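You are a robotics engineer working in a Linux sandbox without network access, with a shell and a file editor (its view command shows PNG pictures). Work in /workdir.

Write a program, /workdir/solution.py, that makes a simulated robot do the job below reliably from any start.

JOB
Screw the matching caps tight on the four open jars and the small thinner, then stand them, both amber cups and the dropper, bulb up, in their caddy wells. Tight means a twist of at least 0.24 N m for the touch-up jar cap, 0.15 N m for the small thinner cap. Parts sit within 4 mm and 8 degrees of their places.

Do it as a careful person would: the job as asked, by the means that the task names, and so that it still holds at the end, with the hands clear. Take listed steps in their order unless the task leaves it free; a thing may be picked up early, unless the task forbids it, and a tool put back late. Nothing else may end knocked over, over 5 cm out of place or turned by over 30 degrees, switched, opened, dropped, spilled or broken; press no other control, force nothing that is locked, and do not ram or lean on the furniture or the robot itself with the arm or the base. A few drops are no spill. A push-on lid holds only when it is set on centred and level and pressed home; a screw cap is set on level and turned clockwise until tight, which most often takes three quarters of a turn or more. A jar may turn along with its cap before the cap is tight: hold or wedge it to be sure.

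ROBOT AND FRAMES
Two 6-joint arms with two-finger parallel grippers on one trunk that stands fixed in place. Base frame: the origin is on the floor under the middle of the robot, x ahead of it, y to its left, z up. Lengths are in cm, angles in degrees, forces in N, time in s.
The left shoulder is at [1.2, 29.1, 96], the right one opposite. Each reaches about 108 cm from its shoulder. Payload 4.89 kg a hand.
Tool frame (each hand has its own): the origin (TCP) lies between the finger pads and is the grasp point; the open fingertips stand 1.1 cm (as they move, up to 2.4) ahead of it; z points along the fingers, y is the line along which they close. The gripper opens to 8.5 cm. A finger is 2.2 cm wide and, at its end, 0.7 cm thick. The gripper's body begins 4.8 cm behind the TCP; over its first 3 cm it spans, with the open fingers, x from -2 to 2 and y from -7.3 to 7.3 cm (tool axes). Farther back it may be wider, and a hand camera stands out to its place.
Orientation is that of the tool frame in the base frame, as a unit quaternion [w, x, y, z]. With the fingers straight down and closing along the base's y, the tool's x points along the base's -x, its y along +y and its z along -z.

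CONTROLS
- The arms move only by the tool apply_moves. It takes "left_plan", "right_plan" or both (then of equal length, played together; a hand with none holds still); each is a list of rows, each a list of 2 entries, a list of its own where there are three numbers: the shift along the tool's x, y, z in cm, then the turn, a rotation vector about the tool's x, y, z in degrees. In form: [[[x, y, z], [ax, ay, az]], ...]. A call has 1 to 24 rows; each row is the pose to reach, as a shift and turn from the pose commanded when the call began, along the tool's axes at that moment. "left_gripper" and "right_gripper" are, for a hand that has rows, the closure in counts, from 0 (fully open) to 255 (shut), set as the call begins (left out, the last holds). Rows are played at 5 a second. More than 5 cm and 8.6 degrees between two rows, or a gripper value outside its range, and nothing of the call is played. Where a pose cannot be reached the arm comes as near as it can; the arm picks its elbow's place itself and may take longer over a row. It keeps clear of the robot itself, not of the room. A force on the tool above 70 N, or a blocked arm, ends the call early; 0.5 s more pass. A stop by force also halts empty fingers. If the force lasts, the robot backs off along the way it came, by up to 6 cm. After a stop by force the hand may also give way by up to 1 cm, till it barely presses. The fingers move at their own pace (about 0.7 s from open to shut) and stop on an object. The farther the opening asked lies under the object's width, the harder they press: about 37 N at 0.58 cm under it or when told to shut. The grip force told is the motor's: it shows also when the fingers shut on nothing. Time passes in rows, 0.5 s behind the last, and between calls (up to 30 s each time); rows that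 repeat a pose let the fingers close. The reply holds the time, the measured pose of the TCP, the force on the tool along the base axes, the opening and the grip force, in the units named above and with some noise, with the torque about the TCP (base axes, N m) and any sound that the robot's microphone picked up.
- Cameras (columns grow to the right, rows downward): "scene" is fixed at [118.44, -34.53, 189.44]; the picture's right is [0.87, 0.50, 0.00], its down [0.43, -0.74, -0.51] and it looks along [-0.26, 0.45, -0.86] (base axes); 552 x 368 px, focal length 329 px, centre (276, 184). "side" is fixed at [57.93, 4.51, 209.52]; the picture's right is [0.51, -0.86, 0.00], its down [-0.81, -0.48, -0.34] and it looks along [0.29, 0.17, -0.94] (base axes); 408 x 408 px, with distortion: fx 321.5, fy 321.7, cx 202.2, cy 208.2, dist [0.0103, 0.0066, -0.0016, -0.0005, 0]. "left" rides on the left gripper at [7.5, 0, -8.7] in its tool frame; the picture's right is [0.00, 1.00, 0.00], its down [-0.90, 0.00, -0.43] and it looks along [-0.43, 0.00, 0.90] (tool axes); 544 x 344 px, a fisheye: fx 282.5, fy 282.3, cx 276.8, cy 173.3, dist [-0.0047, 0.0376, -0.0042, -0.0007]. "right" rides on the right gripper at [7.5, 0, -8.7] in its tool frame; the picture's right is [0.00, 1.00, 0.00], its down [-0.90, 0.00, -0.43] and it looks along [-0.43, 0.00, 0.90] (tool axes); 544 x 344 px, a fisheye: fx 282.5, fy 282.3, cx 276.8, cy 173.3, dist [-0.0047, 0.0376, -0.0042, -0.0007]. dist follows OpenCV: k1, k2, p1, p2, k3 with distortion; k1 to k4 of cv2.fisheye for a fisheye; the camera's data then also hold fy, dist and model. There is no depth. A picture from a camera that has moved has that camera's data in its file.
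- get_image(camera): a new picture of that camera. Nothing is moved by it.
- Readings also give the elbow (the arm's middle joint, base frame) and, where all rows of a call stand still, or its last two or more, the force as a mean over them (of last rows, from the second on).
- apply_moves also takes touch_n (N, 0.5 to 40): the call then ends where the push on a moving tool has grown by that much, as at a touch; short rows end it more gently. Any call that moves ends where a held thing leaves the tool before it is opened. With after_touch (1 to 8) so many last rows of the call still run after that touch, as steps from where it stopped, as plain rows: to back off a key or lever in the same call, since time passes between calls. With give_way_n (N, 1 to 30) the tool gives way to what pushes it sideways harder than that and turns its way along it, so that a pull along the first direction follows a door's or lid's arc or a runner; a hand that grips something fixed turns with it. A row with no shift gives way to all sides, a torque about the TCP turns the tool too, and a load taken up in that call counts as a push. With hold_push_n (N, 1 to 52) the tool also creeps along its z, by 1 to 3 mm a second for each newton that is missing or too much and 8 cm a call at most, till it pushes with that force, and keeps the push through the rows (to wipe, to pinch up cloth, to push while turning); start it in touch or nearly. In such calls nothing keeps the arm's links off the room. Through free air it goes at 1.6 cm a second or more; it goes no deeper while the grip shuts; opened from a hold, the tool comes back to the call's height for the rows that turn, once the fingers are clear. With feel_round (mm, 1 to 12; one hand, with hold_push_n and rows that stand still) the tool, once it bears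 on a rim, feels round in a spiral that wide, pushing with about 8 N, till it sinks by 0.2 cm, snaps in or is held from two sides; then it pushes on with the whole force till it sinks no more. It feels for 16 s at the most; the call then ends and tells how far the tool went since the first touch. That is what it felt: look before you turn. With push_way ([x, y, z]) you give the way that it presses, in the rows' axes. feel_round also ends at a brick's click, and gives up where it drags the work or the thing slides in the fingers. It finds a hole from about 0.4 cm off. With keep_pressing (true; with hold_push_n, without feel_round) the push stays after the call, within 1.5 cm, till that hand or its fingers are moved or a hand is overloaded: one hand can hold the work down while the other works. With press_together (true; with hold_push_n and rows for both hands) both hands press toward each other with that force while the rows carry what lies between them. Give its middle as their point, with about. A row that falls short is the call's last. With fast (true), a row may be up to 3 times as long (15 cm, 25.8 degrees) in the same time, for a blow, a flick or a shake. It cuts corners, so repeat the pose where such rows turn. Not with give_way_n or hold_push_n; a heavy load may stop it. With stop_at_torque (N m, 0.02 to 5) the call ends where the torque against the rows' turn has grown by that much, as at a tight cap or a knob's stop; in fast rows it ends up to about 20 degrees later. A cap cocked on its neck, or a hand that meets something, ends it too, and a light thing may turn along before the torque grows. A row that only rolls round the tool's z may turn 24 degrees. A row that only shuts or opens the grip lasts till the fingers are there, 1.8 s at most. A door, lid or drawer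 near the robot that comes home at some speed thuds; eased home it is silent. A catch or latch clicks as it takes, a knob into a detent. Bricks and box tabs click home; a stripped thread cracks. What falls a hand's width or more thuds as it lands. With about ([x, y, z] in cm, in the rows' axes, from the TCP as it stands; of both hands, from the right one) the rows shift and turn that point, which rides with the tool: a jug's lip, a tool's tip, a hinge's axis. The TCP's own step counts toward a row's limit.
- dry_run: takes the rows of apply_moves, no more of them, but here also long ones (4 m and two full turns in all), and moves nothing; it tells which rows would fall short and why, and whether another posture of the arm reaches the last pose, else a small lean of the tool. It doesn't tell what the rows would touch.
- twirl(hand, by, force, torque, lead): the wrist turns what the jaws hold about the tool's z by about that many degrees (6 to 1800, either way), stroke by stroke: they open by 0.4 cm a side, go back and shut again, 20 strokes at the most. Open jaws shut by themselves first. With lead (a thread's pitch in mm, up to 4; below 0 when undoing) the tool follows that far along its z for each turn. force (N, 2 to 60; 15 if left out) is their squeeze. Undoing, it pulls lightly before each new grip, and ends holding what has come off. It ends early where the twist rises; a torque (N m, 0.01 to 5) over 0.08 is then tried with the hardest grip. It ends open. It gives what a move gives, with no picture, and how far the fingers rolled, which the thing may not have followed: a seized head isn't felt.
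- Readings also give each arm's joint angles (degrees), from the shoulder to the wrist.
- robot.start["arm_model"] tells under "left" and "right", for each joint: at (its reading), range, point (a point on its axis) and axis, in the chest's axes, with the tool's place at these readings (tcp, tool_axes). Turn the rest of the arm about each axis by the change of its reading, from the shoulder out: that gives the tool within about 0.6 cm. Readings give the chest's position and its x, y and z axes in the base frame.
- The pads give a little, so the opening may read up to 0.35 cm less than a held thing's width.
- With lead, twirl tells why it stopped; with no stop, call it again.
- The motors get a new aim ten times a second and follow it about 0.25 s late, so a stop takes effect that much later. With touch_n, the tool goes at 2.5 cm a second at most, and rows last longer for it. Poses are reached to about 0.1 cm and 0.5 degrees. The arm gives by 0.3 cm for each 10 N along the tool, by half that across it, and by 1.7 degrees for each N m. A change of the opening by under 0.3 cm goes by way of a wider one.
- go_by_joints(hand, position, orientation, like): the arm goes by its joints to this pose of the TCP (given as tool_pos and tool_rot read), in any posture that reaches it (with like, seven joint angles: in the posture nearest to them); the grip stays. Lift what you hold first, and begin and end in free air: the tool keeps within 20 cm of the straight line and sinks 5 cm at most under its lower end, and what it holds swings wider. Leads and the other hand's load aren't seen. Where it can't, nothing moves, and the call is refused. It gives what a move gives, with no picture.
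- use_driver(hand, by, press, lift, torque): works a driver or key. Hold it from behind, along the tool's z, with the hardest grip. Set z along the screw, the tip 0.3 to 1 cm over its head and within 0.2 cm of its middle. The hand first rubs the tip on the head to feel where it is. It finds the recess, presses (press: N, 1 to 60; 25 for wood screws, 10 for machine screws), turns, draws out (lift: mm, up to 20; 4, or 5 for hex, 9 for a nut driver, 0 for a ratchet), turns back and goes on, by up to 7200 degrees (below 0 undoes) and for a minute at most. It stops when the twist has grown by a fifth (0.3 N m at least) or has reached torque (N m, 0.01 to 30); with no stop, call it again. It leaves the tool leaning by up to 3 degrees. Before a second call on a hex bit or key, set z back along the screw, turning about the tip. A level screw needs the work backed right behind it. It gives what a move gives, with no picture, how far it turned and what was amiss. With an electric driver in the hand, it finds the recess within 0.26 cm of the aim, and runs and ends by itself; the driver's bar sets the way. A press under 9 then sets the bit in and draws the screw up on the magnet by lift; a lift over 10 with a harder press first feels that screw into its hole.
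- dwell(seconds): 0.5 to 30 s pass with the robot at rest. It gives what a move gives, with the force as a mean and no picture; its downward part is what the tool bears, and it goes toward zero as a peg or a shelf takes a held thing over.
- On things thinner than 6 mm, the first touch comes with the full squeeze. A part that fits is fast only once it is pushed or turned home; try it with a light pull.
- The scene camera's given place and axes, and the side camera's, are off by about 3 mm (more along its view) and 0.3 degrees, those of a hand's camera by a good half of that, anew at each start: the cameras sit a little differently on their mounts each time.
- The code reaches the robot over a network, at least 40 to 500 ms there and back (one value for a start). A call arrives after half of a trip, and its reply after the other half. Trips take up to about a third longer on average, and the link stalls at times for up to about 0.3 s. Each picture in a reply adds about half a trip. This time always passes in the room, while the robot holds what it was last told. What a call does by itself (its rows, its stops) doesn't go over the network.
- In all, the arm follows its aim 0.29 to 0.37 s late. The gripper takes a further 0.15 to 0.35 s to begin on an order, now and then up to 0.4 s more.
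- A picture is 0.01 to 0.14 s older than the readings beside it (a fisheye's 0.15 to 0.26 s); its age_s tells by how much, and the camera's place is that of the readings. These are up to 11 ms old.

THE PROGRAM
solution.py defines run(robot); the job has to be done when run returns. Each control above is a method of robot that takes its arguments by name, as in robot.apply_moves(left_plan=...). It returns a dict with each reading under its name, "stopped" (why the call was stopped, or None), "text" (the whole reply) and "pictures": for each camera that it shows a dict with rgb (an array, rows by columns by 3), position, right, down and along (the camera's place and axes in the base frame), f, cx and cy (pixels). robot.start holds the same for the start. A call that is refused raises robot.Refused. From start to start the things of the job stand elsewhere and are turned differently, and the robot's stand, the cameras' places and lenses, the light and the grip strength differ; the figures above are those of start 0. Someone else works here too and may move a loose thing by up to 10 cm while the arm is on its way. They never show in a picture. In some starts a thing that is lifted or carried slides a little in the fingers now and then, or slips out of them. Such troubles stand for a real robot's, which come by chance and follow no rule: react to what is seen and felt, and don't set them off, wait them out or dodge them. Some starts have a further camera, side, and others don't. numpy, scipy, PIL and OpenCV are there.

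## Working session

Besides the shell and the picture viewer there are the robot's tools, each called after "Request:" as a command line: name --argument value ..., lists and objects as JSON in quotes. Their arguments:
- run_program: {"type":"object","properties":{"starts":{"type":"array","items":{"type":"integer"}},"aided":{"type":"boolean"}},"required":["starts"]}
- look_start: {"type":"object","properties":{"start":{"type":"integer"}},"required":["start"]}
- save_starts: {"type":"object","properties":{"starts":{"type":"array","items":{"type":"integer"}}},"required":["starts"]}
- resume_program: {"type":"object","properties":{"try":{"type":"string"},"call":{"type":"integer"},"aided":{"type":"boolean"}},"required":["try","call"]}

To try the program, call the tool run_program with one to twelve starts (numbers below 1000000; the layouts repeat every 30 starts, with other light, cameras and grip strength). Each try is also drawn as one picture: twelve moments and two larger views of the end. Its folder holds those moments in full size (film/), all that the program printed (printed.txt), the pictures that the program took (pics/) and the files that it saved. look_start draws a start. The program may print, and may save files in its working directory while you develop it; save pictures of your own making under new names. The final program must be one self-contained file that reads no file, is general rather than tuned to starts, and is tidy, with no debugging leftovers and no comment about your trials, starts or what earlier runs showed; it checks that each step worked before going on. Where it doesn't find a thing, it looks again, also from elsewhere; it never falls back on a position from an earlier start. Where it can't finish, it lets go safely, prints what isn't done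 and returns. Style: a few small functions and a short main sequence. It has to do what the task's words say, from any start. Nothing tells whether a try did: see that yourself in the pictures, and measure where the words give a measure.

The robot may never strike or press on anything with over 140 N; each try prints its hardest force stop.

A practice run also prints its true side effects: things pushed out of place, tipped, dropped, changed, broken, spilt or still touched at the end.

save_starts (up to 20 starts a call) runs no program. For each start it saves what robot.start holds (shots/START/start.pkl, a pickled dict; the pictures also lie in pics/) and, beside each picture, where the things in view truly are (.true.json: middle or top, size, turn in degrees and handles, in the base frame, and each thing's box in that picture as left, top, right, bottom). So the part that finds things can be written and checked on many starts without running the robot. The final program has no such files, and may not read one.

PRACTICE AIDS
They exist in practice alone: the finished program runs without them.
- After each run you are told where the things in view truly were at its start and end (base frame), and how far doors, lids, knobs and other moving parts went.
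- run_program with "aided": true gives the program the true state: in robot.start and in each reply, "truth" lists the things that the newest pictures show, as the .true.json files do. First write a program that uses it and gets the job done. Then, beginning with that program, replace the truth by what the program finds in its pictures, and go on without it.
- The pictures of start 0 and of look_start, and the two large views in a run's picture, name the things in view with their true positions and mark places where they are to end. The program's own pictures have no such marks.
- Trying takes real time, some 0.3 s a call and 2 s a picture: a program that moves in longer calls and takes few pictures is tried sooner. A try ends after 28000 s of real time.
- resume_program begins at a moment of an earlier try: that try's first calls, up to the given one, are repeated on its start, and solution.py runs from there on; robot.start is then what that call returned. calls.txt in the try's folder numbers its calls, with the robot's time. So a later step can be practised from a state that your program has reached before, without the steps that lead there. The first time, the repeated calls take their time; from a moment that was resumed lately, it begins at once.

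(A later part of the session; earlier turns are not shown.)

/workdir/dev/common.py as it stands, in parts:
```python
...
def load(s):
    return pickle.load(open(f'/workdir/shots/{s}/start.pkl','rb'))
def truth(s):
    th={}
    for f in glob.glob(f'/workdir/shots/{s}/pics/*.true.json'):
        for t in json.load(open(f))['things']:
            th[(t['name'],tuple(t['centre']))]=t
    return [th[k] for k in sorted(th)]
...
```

View /workdir/pics/top0.png

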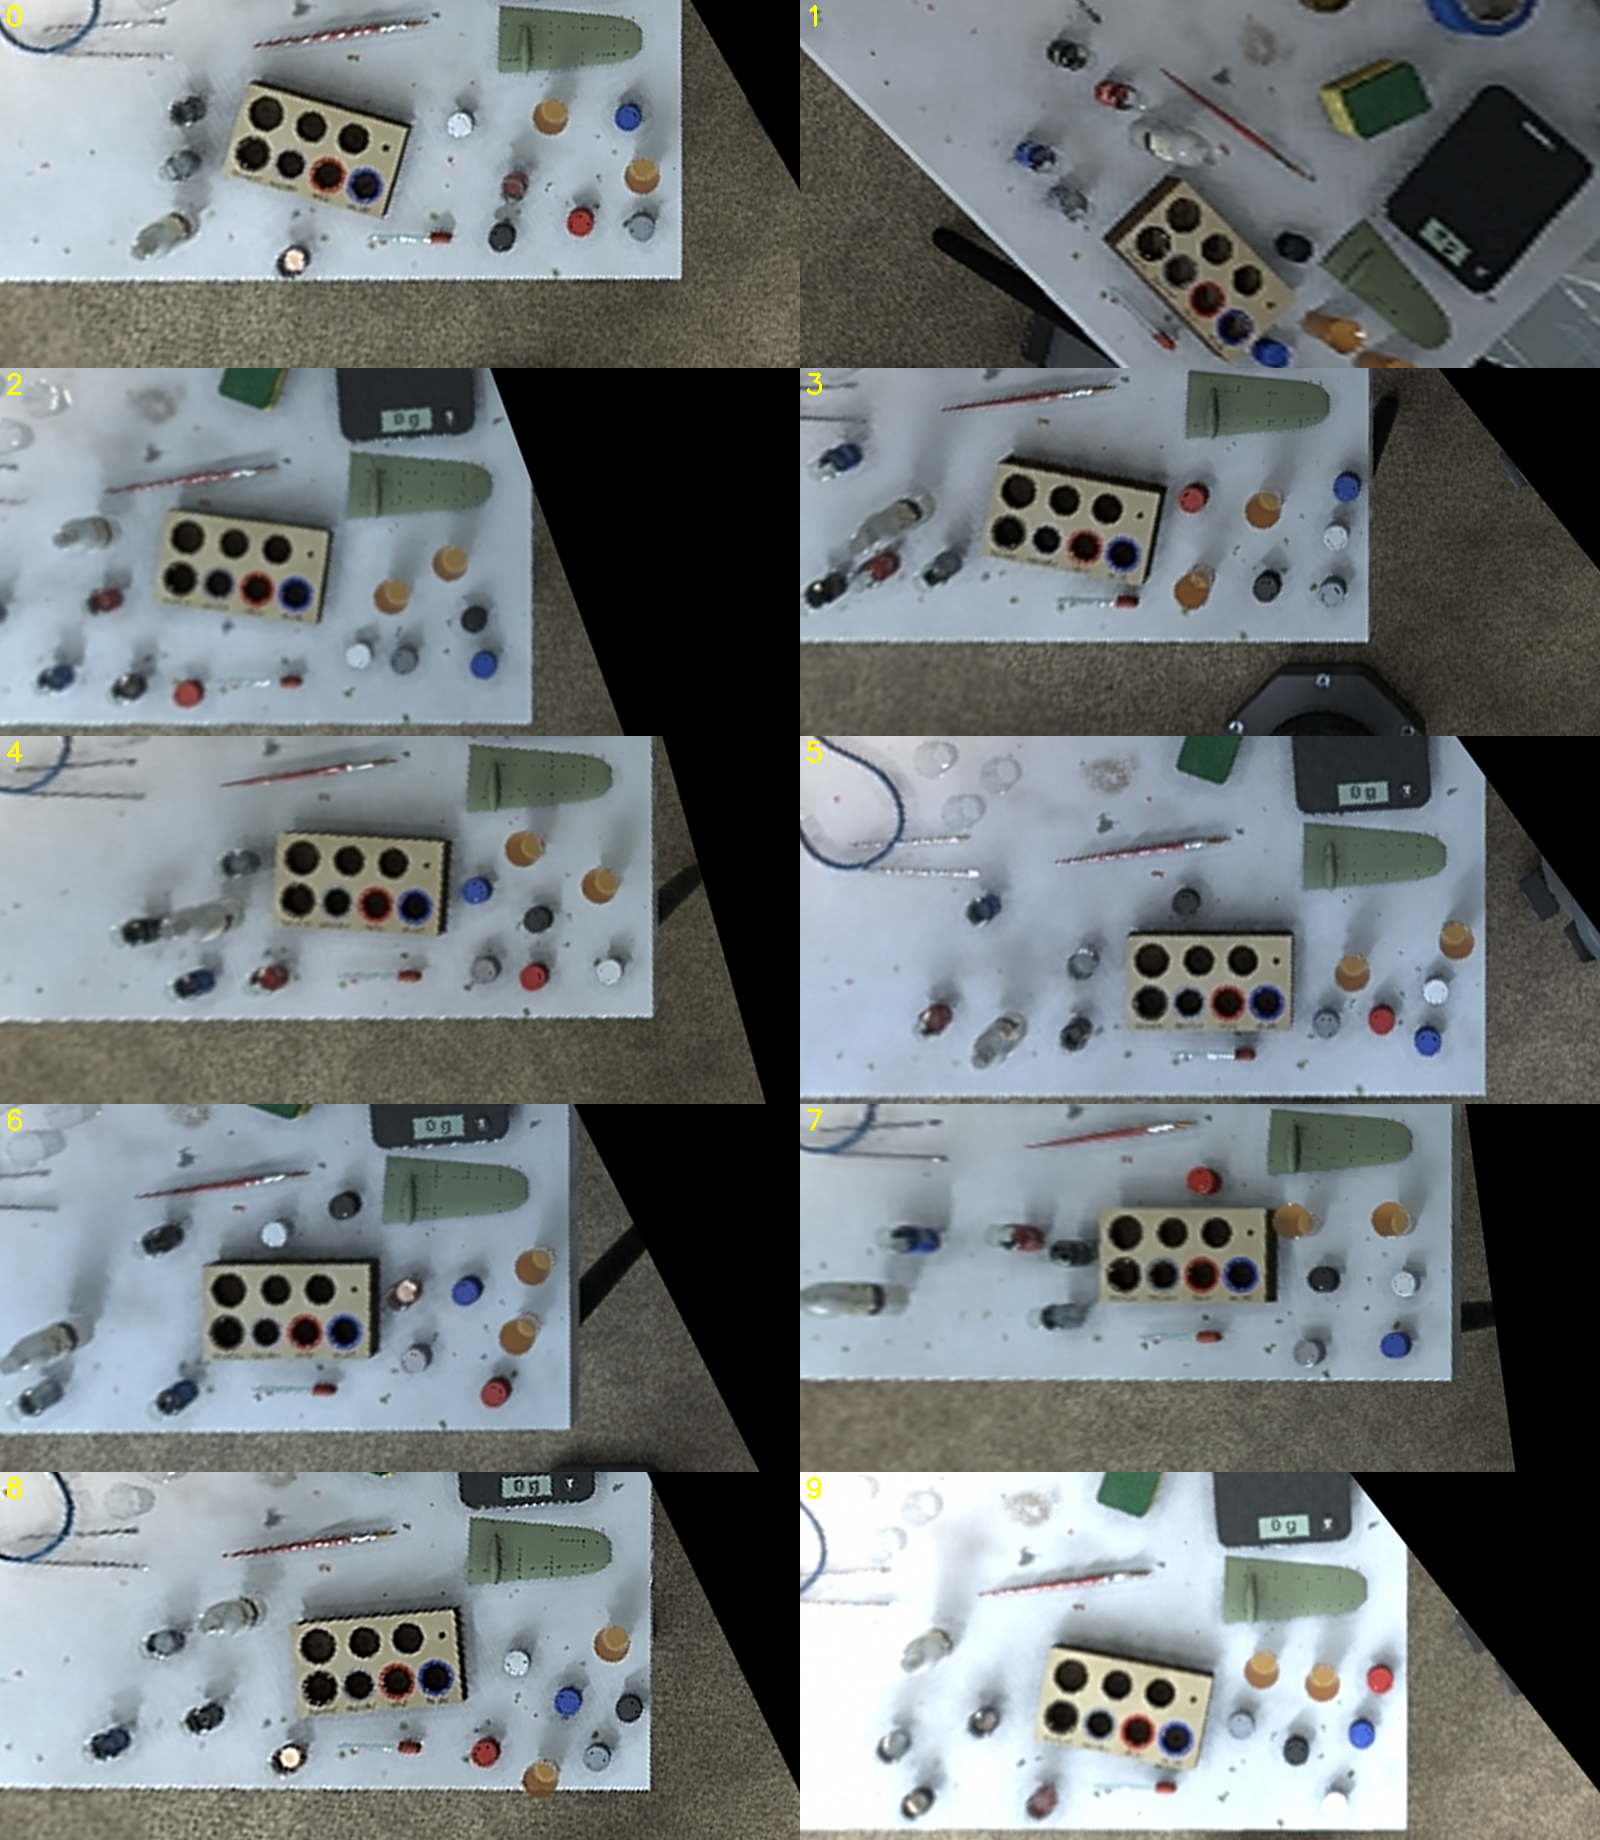

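```bash
cd /workdir; python3 - <<'E'
import sys; sys.path.insert(0,'/workdir/dev')
from common import *
names=set()
for s in range(40):
    th=truth(s)
    d=load(s)
    print('==',s,'side' in d['pictures'],d['left_tool_pos'],d['right_tool_pos'],d['pictures']['scene']['position'],d['pictures']['scene']['f'],d['pictures']['scene'].get('model'),d['pictures']['left']['f'],d['pictures']['left']['rgb'].shape,len(th))
    if s<30:
        o={}
        for t in th:
            o.setdefault(t['name'],[]).append(tuple(t['centre'][:2]) if 'caddy' not in t['name'] and 'dropper' not in t['name'] else (t['centre'],t.get('yaw'),t.get('size')))
        for k,v in o.items(): print('    ',k,v)
    for t in th:
        if 'size' not in t: print('   ??',t)
E
```

```text
== 0 True [55.26, 9.31, 101.47] [60.02, -28.58, 102.31] [118.44 -34.53 189.44] 329.4 None 282.5 (344, 544, 3) 14
     amber measuring cup [(86.9, -31.1), (94.2, -20.0)]
     paint caddy [([89.8, 9.4, 75.2], -106.0, [20.4, 11.6, 2.4])]
     paint dropper [([78.5, -1.8, 74.5], -5.0, [1.4, 1.4, 10.6])]
     small thinner bottle [(80.2, 26.6)]
     small thinner cap [(92.9, -8.4)]
     touch-up jar [(76.0, 12.2), (85.3, -15.2), (88.0, 25.8), (94.7, 25.2)]
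     touch-up jar cap [(78.6, -13.5), (79.8, -31.0), (80.4, -23.3), (93.5, -29.3)]
== 1 True [62.55, 28.94, 103.1] [62.78, -30.69, 99.21] [123.58 105.23 194.3 ] 379.3 None 282.5 (344, 544, 3) 16
     amber measuring cup [(62.6, -22.1), (67.6, -15.3)]
     kitchen scale tare button [(74.8, -33.8)]
     left model wing [(71.6, -24.9)]
     paint caddy [([74.9, 0.3, 75.2], -136.0, [20.4, 11.6, 2.4])]
     paint dropper [([68.4, 6.9, 74.5], -50.0, [1.4, 1.4, 10.6])]
     small thinner bottle [(91.4, 6.2)]
     small thinner cap [(59.1, -13.1)]
     touch-up jar [(83.3, 17.1), (88.9, 21.0), (96.6, 11.0), (101.6, 17.0)]
     touch-up jar cap [(53.7, -19.0), (59.1, -4.8), (64.1, -9.1), (77.3, -12.0)]
   ?? {'name': 'kitchen scale tare button', 'centre': [74.8, -33.8, 75.9], 'handles': [[74.8, -33.8, 76.1]], 'moves': 'slides', 'axis': [0.0, 0.0, -1.0], 'now': -0.0, 'shut_open': [0.0, 0.2], 'box': [-15, 179, -9, 187]}
== 2 True [53.5, 32.33, 101.94] [54.73, -11.99, 107.42] [ 97.94 -24.27 188.59] 325.5 None 282.5 (344, 544, 3) 14
     amber measuring cup [(79.6, 0.9), (83.8, -6.3)]
     paint caddy [([83.2, 19.9, 75.2], -98.0, [20.4, 11.6, 2.4])]
     paint dropper [([68.5, 18.2, 74.5], -5.0, [1.4, 1.4, 10.6])]
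     small thinner bottle [(87.5, 37.9)]
     small thinner cap [(72.0, 5.6)]
     touch-up jar [(68.0, 34.1), (69.2, 43.3), (77.1, 51.9), (78.9, 37.2)]
     touch-up jar cap [(67.1, 27.1), (70.6, -10.0), (71.2, 0.0), (76.3, -8.8)]
== 3 True [56.36, 29.47, 101.63] [53.74, -15.85, 108.9] [133.55 -35.92 170.81] 327.8 None 282.5 (344, 544, 3) 14
     amber measuring cup [(81.5, 0.1), (91.3, -8.6)]
     paint caddy [([89.0, 15.7, 75.2], -101.0, [20.4, 11.6, 2.4])]
     paint dropper [([78.5, 13.2, 74.5], -5.0, [1.4, 1.4, 10.6])]
     small thinner bottle [(90.2, 36.0)]
     small thinner cap [(87.0, -17.2)]
     touch-up jar [(80.5, 46.4), (83.2, 31.9), (83.2, 39.8), (96.8, 44.6)]
     touch-up jar cap [(79.8, -16.6), (80.5, -8.4), (91.6, 0.9), (93.1, -18.4)]
== 4 True [56.7, 20.96, 99.85] [69.07, -35.7, 101.8] [105.67 -53.1  177.8 ] 331.6 None 282.5 (344, 544, 3) 14
     amber measuring cup [(90.1, -25.4), (94.7, -16.1)]
     paint caddy [([90.3, 4.8, 75.2], -94.0, [20.4, 11.6, 2.4])]
     paint dropper [([78.5, 3.2, 74.5], -5.0, [1.4, 1.4, 10.6])]
     small thinner bottle [(86.2, 22.3)]
     small thinner cap [(79.2, -26.0)]
     touch-up jar [(78.0, 25.5), (78.5, 16.1), (84.6, 31.9), (92.8, 19.6)]
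     touch-up jar cap [(78.4, -16.4), (79.2, -10.3), (85.5, -16.9), (89.2, -9.3)]
== 5 True [53.88, 15.47, 100.86] [69.52, -32.44, 105.01] [121.24 -23.17 194.8 ] 352.6 None 282.5 (344, 544, 3) 16
     amber measuring cup [(79.6, -19.3), (83.6, -32.1)]
     kitchen scale tare button [(101.8, -26.1)]
     left model wing [(93.2, -22.0)]
     paint caddy [([78.0, -1.5, 75.2], -90.0, [20.4, 11.6, 2.4])]
     paint dropper [([68.5, -1.8, 74.5], -5.0, [1.4, 1.4, 10.6])]
     small thinner bottle [(71.9, 23.6)]
     small thinner cap [(76.7, -29.7)]
     touch-up jar [(71.6, 15.0), (73.4, 32.6), (80.3, 14.1), (87.1, 26.5)]
     touch-up jar cap [(70.2, -28.7), (72.4, -16.0), (72.9, -22.9), (87.6, 1.6)]
   ?? {'name': 'kitchen scale tare button', 'centre': [101.8, -26.1, 75.9], 'handles': [[101.8, -26.1, 76.1]], 'moves': 'slides', 'axis': [0.0, 0.0, -1.0], 'now': -0.0, 'shut_open': [0.0, 0.2]}
== 6 True [50.61, 24.11, 104.47] [61.72, -26.7, 106.48] [132.25 -67.02 196.69] 474.9 None 282.5 (344, 544, 3) 14
     amber measuring cup [(81.2, -16.0), (89.6, -17.9)]
     paint caddy [([83.8, 13.0, 75.2], -90.0, [20.4, 11.6, 2.4])]
     paint dropper [([73.5, 13.2, 74.5], -5.0, [1.4, 1.4, 10.6])]
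     small thinner bottle [(80.9, 40.4)]
     small thinner cap [(93.2, 14.9)]
     touch-up jar [(73.2, 26.9), (73.2, 43.7), (85.8, -1.3), (92.6, 28.6)]
     touch-up jar cap [(73.1, -12.1), (77.3, -2.2), (85.8, -8.6), (96.5, 6.6)]
== 7 True [56.32, 25.58, 99.88] [52.47, -19.69, 104.37] [ 84.67 -61.29 155.58] 319.6 None 282.5 (344, 544, 3) 14
     amber measuring cup [(92.8, -13.0), (92.9, -24.9)]
     paint caddy [([88.7, 1.3, 75.2], -90.0, [20.4, 11.6, 2.4])]
     paint dropper [([78.5, 3.2, 74.5], -5.0, [1.4, 1.4, 10.6])]
     small thinner bottle [(83.2, 39.9)]
     small thinner cap [(85.3, -25.6)]
     touch-up jar [(81.0, 16.8), (88.9, 15.7), (90.6, 35.2), (90.9, 22.0)]
     touch-up jar cap [(76.6, -13.4), (77.5, -24.3), (85.8, -15.2), (98.1, -0.2)]
== 8 True [64.89, 16.78, 104.06] [62.89, -27.26, 101.5] [108.36 -40.09 183.96] 320.7 None 282.5 (344, 544, 3) 14
     amber measuring cup [(70.5, -17.9), (87.2, -26.5)]
     paint caddy [([84.4, 2.8, 75.2], -85.0, [20.4, 11.6, 2.4])]
     paint dropper [([73.5, 3.2, 74.5], -5.0, [1.4, 1.4, 10.6])]
     small thinner bottle [(90.5, 19.5)]
     small thinner cap [(84.4, -14.4)]
     touch-up jar [(72.4, 13.9), (74.2, 36.3), (77.5, 24.4), (86.7, 29.4)]
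     touch-up jar cap [(72.4, -24.4), (73.0, -10.4), (78.6, -28.4), (79.4, -20.7)]
== 9 True [66.81, 33.46, 108.3] [68.41, -25.88, 100.59] [120.98 -17.76 192.76] 371.6 None 282.5 (344, 544, 3) 16
     amber measuring cup [(82.5, -15.5), (84.1, -8.0)]
     kitchen scale tare button [(101.8, -16.1)]
     left model wing [(93.2, -12.0)]
     paint caddy [([78.9, 9.3, 75.2], -101.0, [20.4, 11.6, 2.4])]
     paint dropper [([68.5, 8.2, 74.5], -5.0, [1.4, 1.4, 10.6])]
     small thinner bottle [(86.8, 32.3)]
     small thinner cap [(66.8, -17.0)]
     touch-up jar [(67.0, 34.9), (67.1, 19.4), (74.0, 37.8), (77.2, 26.6)]
     touch-up jar cap [(73.2, -12.1), (75.3, -20.3), (76.4, -5.2), (82.2, -22.6)]
   ?? {'name': 'kitchen scale tare button', 'centre': [101.8, -16.1, 75.9], 'handles': [[101.8, -16.1, 76.1]], 'moves': 'slides', 'axis': [0.0, 0.0, -1.0], 'now': -0.0, 'shut_open': [0.0, 0.2], 'box': [70, 256, 77, 262]}
== 10 True [53.9, 15.36, 103.46] [62.54, -34.18, 101.71] [116.24 -57.74 163.  ] 384.0 None 282.5 (344, 544, 3) 15
     amber measuring cup [(82.9, -25.8), (83.3, -18.4)]
     left model wing [(93.2, -17.0)]
     paint caddy [([80.1, 4.0, 75.2], -87.0, [20.4, 11.6, 2.4])]
     paint dropper [([68.5, 3.2, 74.5], -5.0, [1.4, 1.4, 10.6])]
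     small thinner bottle [(81.6, 20.8)]
     small thinner cap [(70.4, -12.6)]
     touch-up jar [(73.0, 33.9), (73.8, 20.5), (73.9, 27.6), (82.5, 29.6)]
     touch-up jar cap [(67.6, -6.1), (68.7, -25.9), (74.8, -28.5), (76.3, -18.8)]
== 11 True [61.53, 22.14, 100.5] [56.84, -22.57, 102.82] [127.78 -52.28 153.88] 368.8 None 282.5 (344, 544, 3) 14
     amber measuring cup [(73.5, -22.9), (86.3, -7.9)]
     paint caddy [([84.6, 7.8, 75.2], -82.0, [20.4, 11.6, 2.4])]
     paint dropper [([73.5, 8.2, 74.5], -5.0, [1.4, 1.4, 10.6])]
     small thinner bottle [(83.8, 34.8)]
     small thinner cap [(75.1, -16.1)]
     touch-up jar [(73.3, 28.7), (78.8, -9.0), (79.6, 23.3), (93.4, 24.5)]
     touch-up jar cap [(72.1, -2.9), (84.7, -19.7), (90.5, -22.7), (99.9, 1.0)]
== 12 True [68.24, 42.94, 102.97] [55.4, -8.46, 104.52] [ 84.35 -34.96 170.57] 300.3 None 282.5 (344, 544, 3) 16
     amber measuring cup [(78.8, -10.7), (84.0, 3.3)]
     paint caddy [([78.8, 18.0, 75.2], -90.0, [20.4, 11.6, 2.4])]
     paint dropper [([68.5, 18.2, 74.5], -5.0, [1.4, 1.4, 10.6])]
     paint stirrer [(91.4, 55.4), (95.1, 56.4)]
     small thinner bottle [(77.3, 32.2)]
     small thinner cap [(94.4, 11.3)]
     touch-up jar [(71.2, 33.3), (75.4, 41.0), (84.4, 45.5), (87.4, 35.7)]
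     touch-up jar cap [(67.0, 0.6), (67.7, 8.2), (68.3, -10.0), (76.1, -0.2)]
== 13 True [53.26, 33.26, 102.04] [66.95, -17.7, 99.36] [141.24 -33.31 164.92] 361.6 None 282.5 (344, 544, 3) 14
     amber measuring cup [(87.3, -2.1), (101.9, 6.9)]
     paint caddy [([88.8, 13.0, 75.2], -90.0, [20.4, 11.6, 2.4])]
     paint dropper [([78.5, 13.2, 74.5], -5.0, [1.4, 1.4, 10.6])]
     small thinner bottle [(95.5, 28.8)]
     small thinner cap [(81.5, -9.6)]
     touch-up jar [(79.5, 28.2), (86.6, 29.3), (87.0, 39.7), (93.4, 35.6)]
     touch-up jar cap [(81.3, -16.1), (87.5, -13.8), (94.5, -12.8), (98.3, 17.1)]
== 14 True [68.74, 25.91, 101.02] [64.57, -22.85, 104.52] [115.36 -39.   186.46] 362.7 None 282.5 (344, 544, 3) 16
     amber measuring cup [(83.4, -17.4), (91.6, -3.1)]
     art brush [(94.0, 12.0)]
     paint caddy [([79.2, 6.8, 75.2], -79.0, [20.4, 11.6, 2.4])]
     paint dropper [([68.5, 3.2, 74.5], -5.0, [1.4, 1.4, 10.6])]
     paint stirrer [(91.4, 40.4)]
     small thinner bottle [(84.9, 30.0)]
     small thinner cap [(74.0, -27.2)]
     touch-up jar [(66.4, 18.5), (74.8, 34.2), (76.4, 27.9), (83.1, 22.3)]
     touch-up jar cap [(67.0, -21.3), (67.8, -28.9), (71.8, -11.0), (75.2, -17.8)]
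== 15 True [60.1, 28.97, 99.6] [57.14, -25.22, 108.72] [ 92.12 -44.59 180.01] 322.4 None 282.5 (344, 544, 3) 14
     amber measuring cup [(85.4, -15.7), (87.1, -3.1)]
     paint caddy [([85.4, 13.3, 75.2], -93.0, [20.4, 11.6, 2.4])]
     paint dropper [([73.5, 13.2, 74.5], -5.0, [1.4, 1.4, 10.6])]
     small thinner bottle [(86.0, 33.2)]
     small thinner cap [(72.2, 24.4)]
     touch-up jar [(77.5, 30.8), (77.7, 40.1), (80.6, 46.8), (93.3, 36.6)]
     touch-up jar cap [(72.8, -6.1), (72.8, 2.0), (75.9, -16.2), (78.8, -6.2)]
== 16 True [53.64, 16.26, 108.39] [53.08, -31.02, 106.24] [ 99.06 136.68 220.69] 490.5 None 282.5 (344, 544, 3) 16
     amber measuring cup [(52.9, -22.5), (72.6, -14.0)]
     kitchen scale tare button [(67.7, -33.9)]
     left model wing [(64.5, -24.9)]
     paint caddy [([67.8, -0.5, 75.2], -142.0, [20.4, 11.6, 2.4])]
     paint dropper [([61.3, 6.9, 74.5], -50.0, [1.4, 1.4, 10.6])]
     small thinner bottle [(82.5, 5.7)]
     small thinner cap [(59.0, -13.3)]
     touch-up jar [(75.5, 21.6), (79.2, 11.2), (89.3, 21.5), (91.0, 13.5)]
     touch-up jar cap [(42.9, -11.0), (44.4, -20.1), (51.3, -14.2), (52.1, -1.5)]
   ?? {'name': 'kitchen scale tare button', 'centre': [67.7, -33.9, 75.9], 'handles': [[67.7, -33.9, 76.1]], 'moves': 'slides', 'axis': [0.0, 0.0, -1.0], 'now': -0.0, 'shut_open': [0.0, 0.2], 'box': [36, 177, 43, 185]}
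== 17 True [67.92, 17.81, 100.41] [59.87, -30.3, 98.7] [141.65 -29.72 181.32] 348.7 None 282.5 (344, 544, 3) 16
     amber measuring cup [(78.9, -22.7), (87.3, -25.6)]
     art brush [(99.0, 7.0)]
     paint caddy [([83.8, -2.0, 75.2], -90.0, [20.4, 11.6, 2.4])]
     paint dropper [([73.5, -1.8, 74.5], -5.0, [1.4, 1.4, 10.6])]
     paint stirrer [(96.4, 35.4)]
     small thinner bottle [(88.2, 30.9)]
     small thinner cap [(84.4, -15.7)]
     touch-up jar [(71.5, 18.8), (72.9, 9.9), (80.1, 27.3), (90.4, 17.1)]
     touch-up jar cap [(72.0, -25.1), (72.1, -16.1), (80.6, -30.9), (95.0, -7.9)]
== 18 True [60.71, 18.22, 102.39] [52.97, -30.82, 107.07] [147.3  -56.71 209.24] 469.1 None 282.5 (344, 544, 3) 14
     amber measuring cup [(81.0, -11.8), (89.7, -18.1)]
     paint caddy [([83.8, 3.0, 75.2], -90.0, [20.4, 11.6, 2.4])]
     paint dropper [([73.5, 3.2, 74.5], -5.0, [1.4, 1.4, 10.6])]
     small thinner bottle [(83.0, 30.6)]
     small thinner cap [(80.9, -26.8)]
     touch-up jar [(75.9, 17.3), (82.4, 20.1), (88.2, -11.7), (91.2, 19.0)]
     touch-up jar cap [(72.0, -12.0), (74.1, -23.9), (80.3, -18.3), (90.1, -25.0)]
== 19 True [71.28, 32.35, 98.61] [63.45, -17.01, 104.67] [130.6  -47.8  158.71] 390.1 None 282.5 (344, 544, 3) 16
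     amber measuring cup [(88.3, -6.0), (94.4, -14.8)]
     paint caddy [([91.1, 10.0, 75.2], -86.0, [20.4, 11.6, 2.4])]
     paint dropper [([78.5, 8.2, 74.5], -5.0, [1.4, 1.4, 10.6])]
     paint stirrer [(101.4, 45.4), (105.1, 46.4)]
     small thinner bottle [(78.3, 18.0)]
     small thinner cap [(86.8, -21.6)]
     touch-up jar [(80.3, 25.0), (86.2, 44.6), (90.0, 36.1), (94.7, 26.5)]
     touch-up jar cap [(75.8, -0.4), (77.8, -13.1), (81.2, -4.5), (86.4, -14.7)]
== 20 True [60.7, 26.1, 107.4] [58.52, -18.44, 103.96] [109.03 -44.24 170.69] 330.7 None 282.5 (344, 544, 3) 14
     amber measuring cup [(86.0, -20.5), (89.7, -6.1)]
     paint caddy [([85.9, 10.0, 75.2], -104.0, [20.4, 11.6, 2.4])]
     paint dropper [([73.5, 8.2, 74.5], -5.0, [1.4, 1.4, 10.6])]
     small thinner bottle [(92.7, 25.7)]
     small thinner cap [(72.0, -7.2)]
     touch-up jar [(72.8, 30.0), (75.7, 36.0), (81.7, 36.4), (94.5, 32.4)]
     touch-up jar cap [(72.9, -19.9), (78.8, -16.6), (81.5, -8.7), (89.8, -13.7)]
== 21 True [55.92, 21.03, 100.31] [51.55, -21.98, 106.33] [ 48.97 -19.28 192.93] 312.3 None 282.5 (344, 544, 3) 14
     amber measuring cup [(78.2, -20.9), (102.4, 1.1)]
     paint caddy [([89.1, 10.2, 75.2], -87.0, [20.4, 11.6, 2.4])]
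     paint dropper [([78.5, 8.2, 74.5], -5.0, [1.4, 1.4, 10.6])]
     small thinner bottle [(76.2, 31.4)]
     small thinner cap [(78.8, -0.9)]
     touch-up jar [(77.7, 18.8), (84.3, 29.1), (89.6, 41.5), (94.1, 25.8)]
     touch-up jar cap [(77.5, -8.2), (79.5, -14.4), (88.5, -17.2), (94.1, -9.4)]
== 22 True [50.7, 23.89, 108.56] [59.41, -16.84, 101.78] [ 80.38 -30.76 184.01] 283.0 None 282.5 (344, 544, 3) 14
     amber measuring cup [(92.4, -12.0), (101.5, 6.5)]
     paint caddy [([88.7, 17.1, 75.2], -85.0, [20.4, 11.6, 2.4])]
     paint dropper [([78.5, 13.2, 74.5], -5.0, [1.4, 1.4, 10.6])]
     small thinner bottle [(97.3, 35.8)]
     small thinner cap [(86.1, -1.0)]
     touch-up jar [(78.4, 30.4), (81.0, 43.8), (86.0, 34.7), (92.6, 43.5)]
     touch-up jar cap [(76.2, 0.3), (76.8, -7.9), (77.4, -16.7), (84.3, -11.6)]
== 23 True [60.9, 31.63, 98.5] [63.21, -20.91, 99.27] [ 99.97 -49.99 170.36] 307.9 None 282.5 (344, 544, 3) 15
     amber measuring cup [(89.0, -16.8), (94.5, 1.7)]
     left model wing [(98.2, -12.0)]
     paint caddy [([83.7, 6.5, 75.2], -96.0, [20.4, 11.6, 2.4])]
     paint dropper [([73.5, 8.2, 74.5], -5.0, [1.4, 1.4, 10.6])]
     small thinner bottle [(85.3, 38.5)]
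     small thinner cap [(72.0, -3.2)]
     touch-up jar [(75.0, 30.8), (82.0, 21.2), (83.6, 29.4), (91.0, 27.8)]
     touch-up jar cap [(72.2, -21.3), (72.6, -11.8), (78.1, -9.5), (86.9, -24.8)]
== 24 True [63.75, 17.39, 101.43] [52.99, -29.54, 107.73] [109.23 -59.65 158.21] 358.4 None 282.5 (344, 544, 3) 15
     amber measuring cup [(75.2, -25.5), (82.0, -14.0)]
     art brush [(94.0, 12.0)]
     paint caddy [([80.3, 2.8, 75.2], -88.0, [20.4, 11.6, 2.4])]
     paint dropper [([68.5, 3.2, 74.5], -5.0, [1.4, 1.4, 10.6])]
     small thinner bottle [(92.6, -3.2)]
     small thinner cap [(67.7, -18.8)]
     touch-up jar [(68.3, 35.9), (69.5, 23.5), (78.9, 20.5), (81.7, 30.8)]
     touch-up jar cap [(69.3, 16.7), (69.8, -11.7), (75.4, -18.6), (84.9, -26.6)]
== 25 True [61.92, 18.26, 105.18] [61.87, -25.85, 101.64] [ 86.62 -56.93 214.27] 365.4 None 282.5 (344, 544, 3) 16
     amber measuring cup [(79.5, -16.8), (84.7, -9.9)]
     art brush [(94.0, 17.0)]
     left model wing [(93.2, -12.0)]
     paint caddy [([78.2, 6.8, 75.2], -94.0, [20.4, 11.6, 2.4])]
     paint dropper [([68.5, 8.2, 74.5], -5.0, [1.4, 1.4, 10.6])]
     small thinner bottle [(78.5, 29.9)]
     small thinner cap [(85.5, 23.0)]
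     touch-up jar [(67.4, 40.1), (70.9, 24.9), (79.6, 36.9), (93.3, 31.8)]
     touch-up jar cap [(66.5, -17.3), (72.7, -21.7), (76.5, -10.0), (82.3, -23.4)]
== 26 True [63.09, 46.29, 101.17] [54.61, -12.71, 101.95] [ 61.13 -30.45 176.76] 305.8 None 282.5 (344, 544, 3) 15
     amber measuring cup [(89.1, -10.2), (89.7, -1.4)]
     paint caddy [([83.8, 18.0, 75.2], -90.0, [20.4, 11.6, 2.4])]
     paint dropper [([73.5, 18.2, 74.5], -5.0, [1.4, 1.4, 10.6])]
     paint stirrer [(96.4, 55.4)]
     small thinner bottle [(84.6, 43.3)]
     small thinner cap [(74.0, 6.7)]
     touch-up jar [(78.3, 49.9), (78.4, 32.4), (89.2, 36.6), (95.9, 11.5)]
     touch-up jar cap [(73.9, 0.5), (75.2, -6.8), (79.7, 3.2), (81.2, -5.2)]
== 27 True [51.98, 20.99, 108.76] [64.87, -31.23, 101.19] [148.12 -33.48 175.98] 332.8 None 282.5 (344, 544, 3) 14
     amber measuring cup [(91.3, -12.4), (94.1, -20.9)]
     paint caddy [([88.8, 3.0, 75.2], -90.0, [20.4, 11.6, 2.4])]
     paint dropper [([78.5, 3.2, 74.5], -5.0, [1.4, 1.4, 10.6])]
     small thinner bottle [(94.2, 26.6)]
     small thinner cap [(89.4, -29.9)]
     touch-up jar [(79.9, 23.9), (86.0, 20.9), (86.1, 27.4), (95.5, 33.6)]
     touch-up jar cap [(78.3, -15.9), (78.4, -8.7), (78.5, 17.3), (84.7, -23.7)]
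== 28 True [52.24, 20.36, 102.26] [59.82, -32.72, 99.88] [ 20.82 -39.88 175.6 ] 298.9 None 282.5 (344, 544, 3) 16
     amber measuring cup [(57.4, -11.9), (65.8, -18.8)]
     kitchen scale tare button [(86.8, -21.1)]
     left model wing [(78.2, -17.0)]
     paint caddy [([63.8, 3.0, 75.2], -90.0, [20.4, 11.6, 2.4])]
     paint dropper [([53.5, 3.2, 74.5], -5.0, [1.4, 1.4, 10.6])]
     small thinner bottle [(58.3, 37.2)]
     small thinner cap [(75.6, -4.8)]
     touch-up jar [(56.6, 17.5), (63.1, 27.1), (71.8, 17.5), (81.6, 27.0)]
     touch-up jar cap [(50.9, -24.4), (57.6, -24.7), (58.3, -18.4), (73.5, 1.0)]
   ?? {'name': 'kitchen scale tare button', 'centre': [86.8, -21.1, 75.9], 'handles': [[86.8, -21.1, 76.1]], 'moves': 'slides', 'axis': [0.0, 0.0, -1.0], 'now': -0.0, 'shut_open': [0.0, 0.2]}
== 29 True [65.11, 20.11, 101.21] [60.01, -33.81, 107.16] [102.82 -34.48 193.69] 318.1 None 282.5 (344, 544, 3) 15
     amber measuring cup [(73.9, -23.6), (93.6, -4.2)]
     art brush [(99.0, 12.0)]
     paint caddy [([83.8, 3.0, 75.2], -90.0, [20.4, 11.6, 2.4])]
     paint dropper [([73.5, 3.2, 74.5], -5.0, [1.4, 1.4, 10.6])]
     small thinner bottle [(94.4, 27.4)]
     small thinner cap [(93.2, 2.8)]
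     touch-up jar [(73.4, 17.2), (74.6, 25.3), (82.0, 23.8), (83.3, 33.5)]
     touch-up jar cap [(72.7, -10.7), (81.3, -18.1), (87.9, -21.1), (88.9, -13.7)]
== 30 True [53.53, 16.67, 103.34] [49.72, -25.87, 105.96] [150.04 -26.69 180.8 ] 317.5 None 282.5 (344, 544, 3) 14
== 31 True [53.24, 17.54, 102.89] [52.19, -20.43, 98.1] [ 69.53 -74.04 158.36] 412.1 None 282.5 (344, 544, 3) 16
   ?? {'name': 'kitchen scale tare button', 'centre': [74.8, -33.9, 75.9], 'handles': [[74.8, -33.9, 76.1]], 'moves': 'slides', 'axis': [0.0, 0.0, -1.0], 'now': -0.0, 'shut_open': [0.0, 0.2], 'box': [30, 220, 37, 228]}
== 32 True [58.1, 28.16, 103.02] [55.53, -20.85, 98.98] [125.37  -6.01 199.16] 360.0 None 282.5 (344, 544, 3) 14
== 33 True [50.09, 25.19, 107.34] [60.37, -17.42, 101.52] [ 76.19 -51.83 158.98] 316.8 None 282.5 (344, 544, 3) 14
== 34 True [51.85, 21.3, 104.12] [55.65, -28.13, 102.04] [142.71 -67.78 196.71] 495.6 None 282.5 (344, 544, 3) 14
== 35 True [68.11, 21.22, 103.27] [62.67, -23.31, 104.72] [112.42 -53.37 170.66] 328.9 None 282.5 (344, 544, 3) 16
== 36 True [68.89, 35.22, 100.25] [53.46, -16.87, 107.39] [122.35 -12.01 195.92] 333.8 None 282.5 (344, 544, 3) 16
== 37 True [53.24, 17.54, 102.11] [57.23, -29.19, 106.16] [ 50.75 -20.84 196.01] 312.4 None 282.5 (344, 544, 3) 14
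== 38 True [54.32, 13.81, 105.93] [58.19, -34.47, 103.13] [ 92.02 -54.76 175.89] 315.9 None 282.5 (344, 544, 3) 14
== 39 True [51.85, 21.29, 101.8] [62.98, -32.09, 104.85] [104.33 -52.48 172.54] 345.9 None 282.5 (344, 544, 3) 14
```

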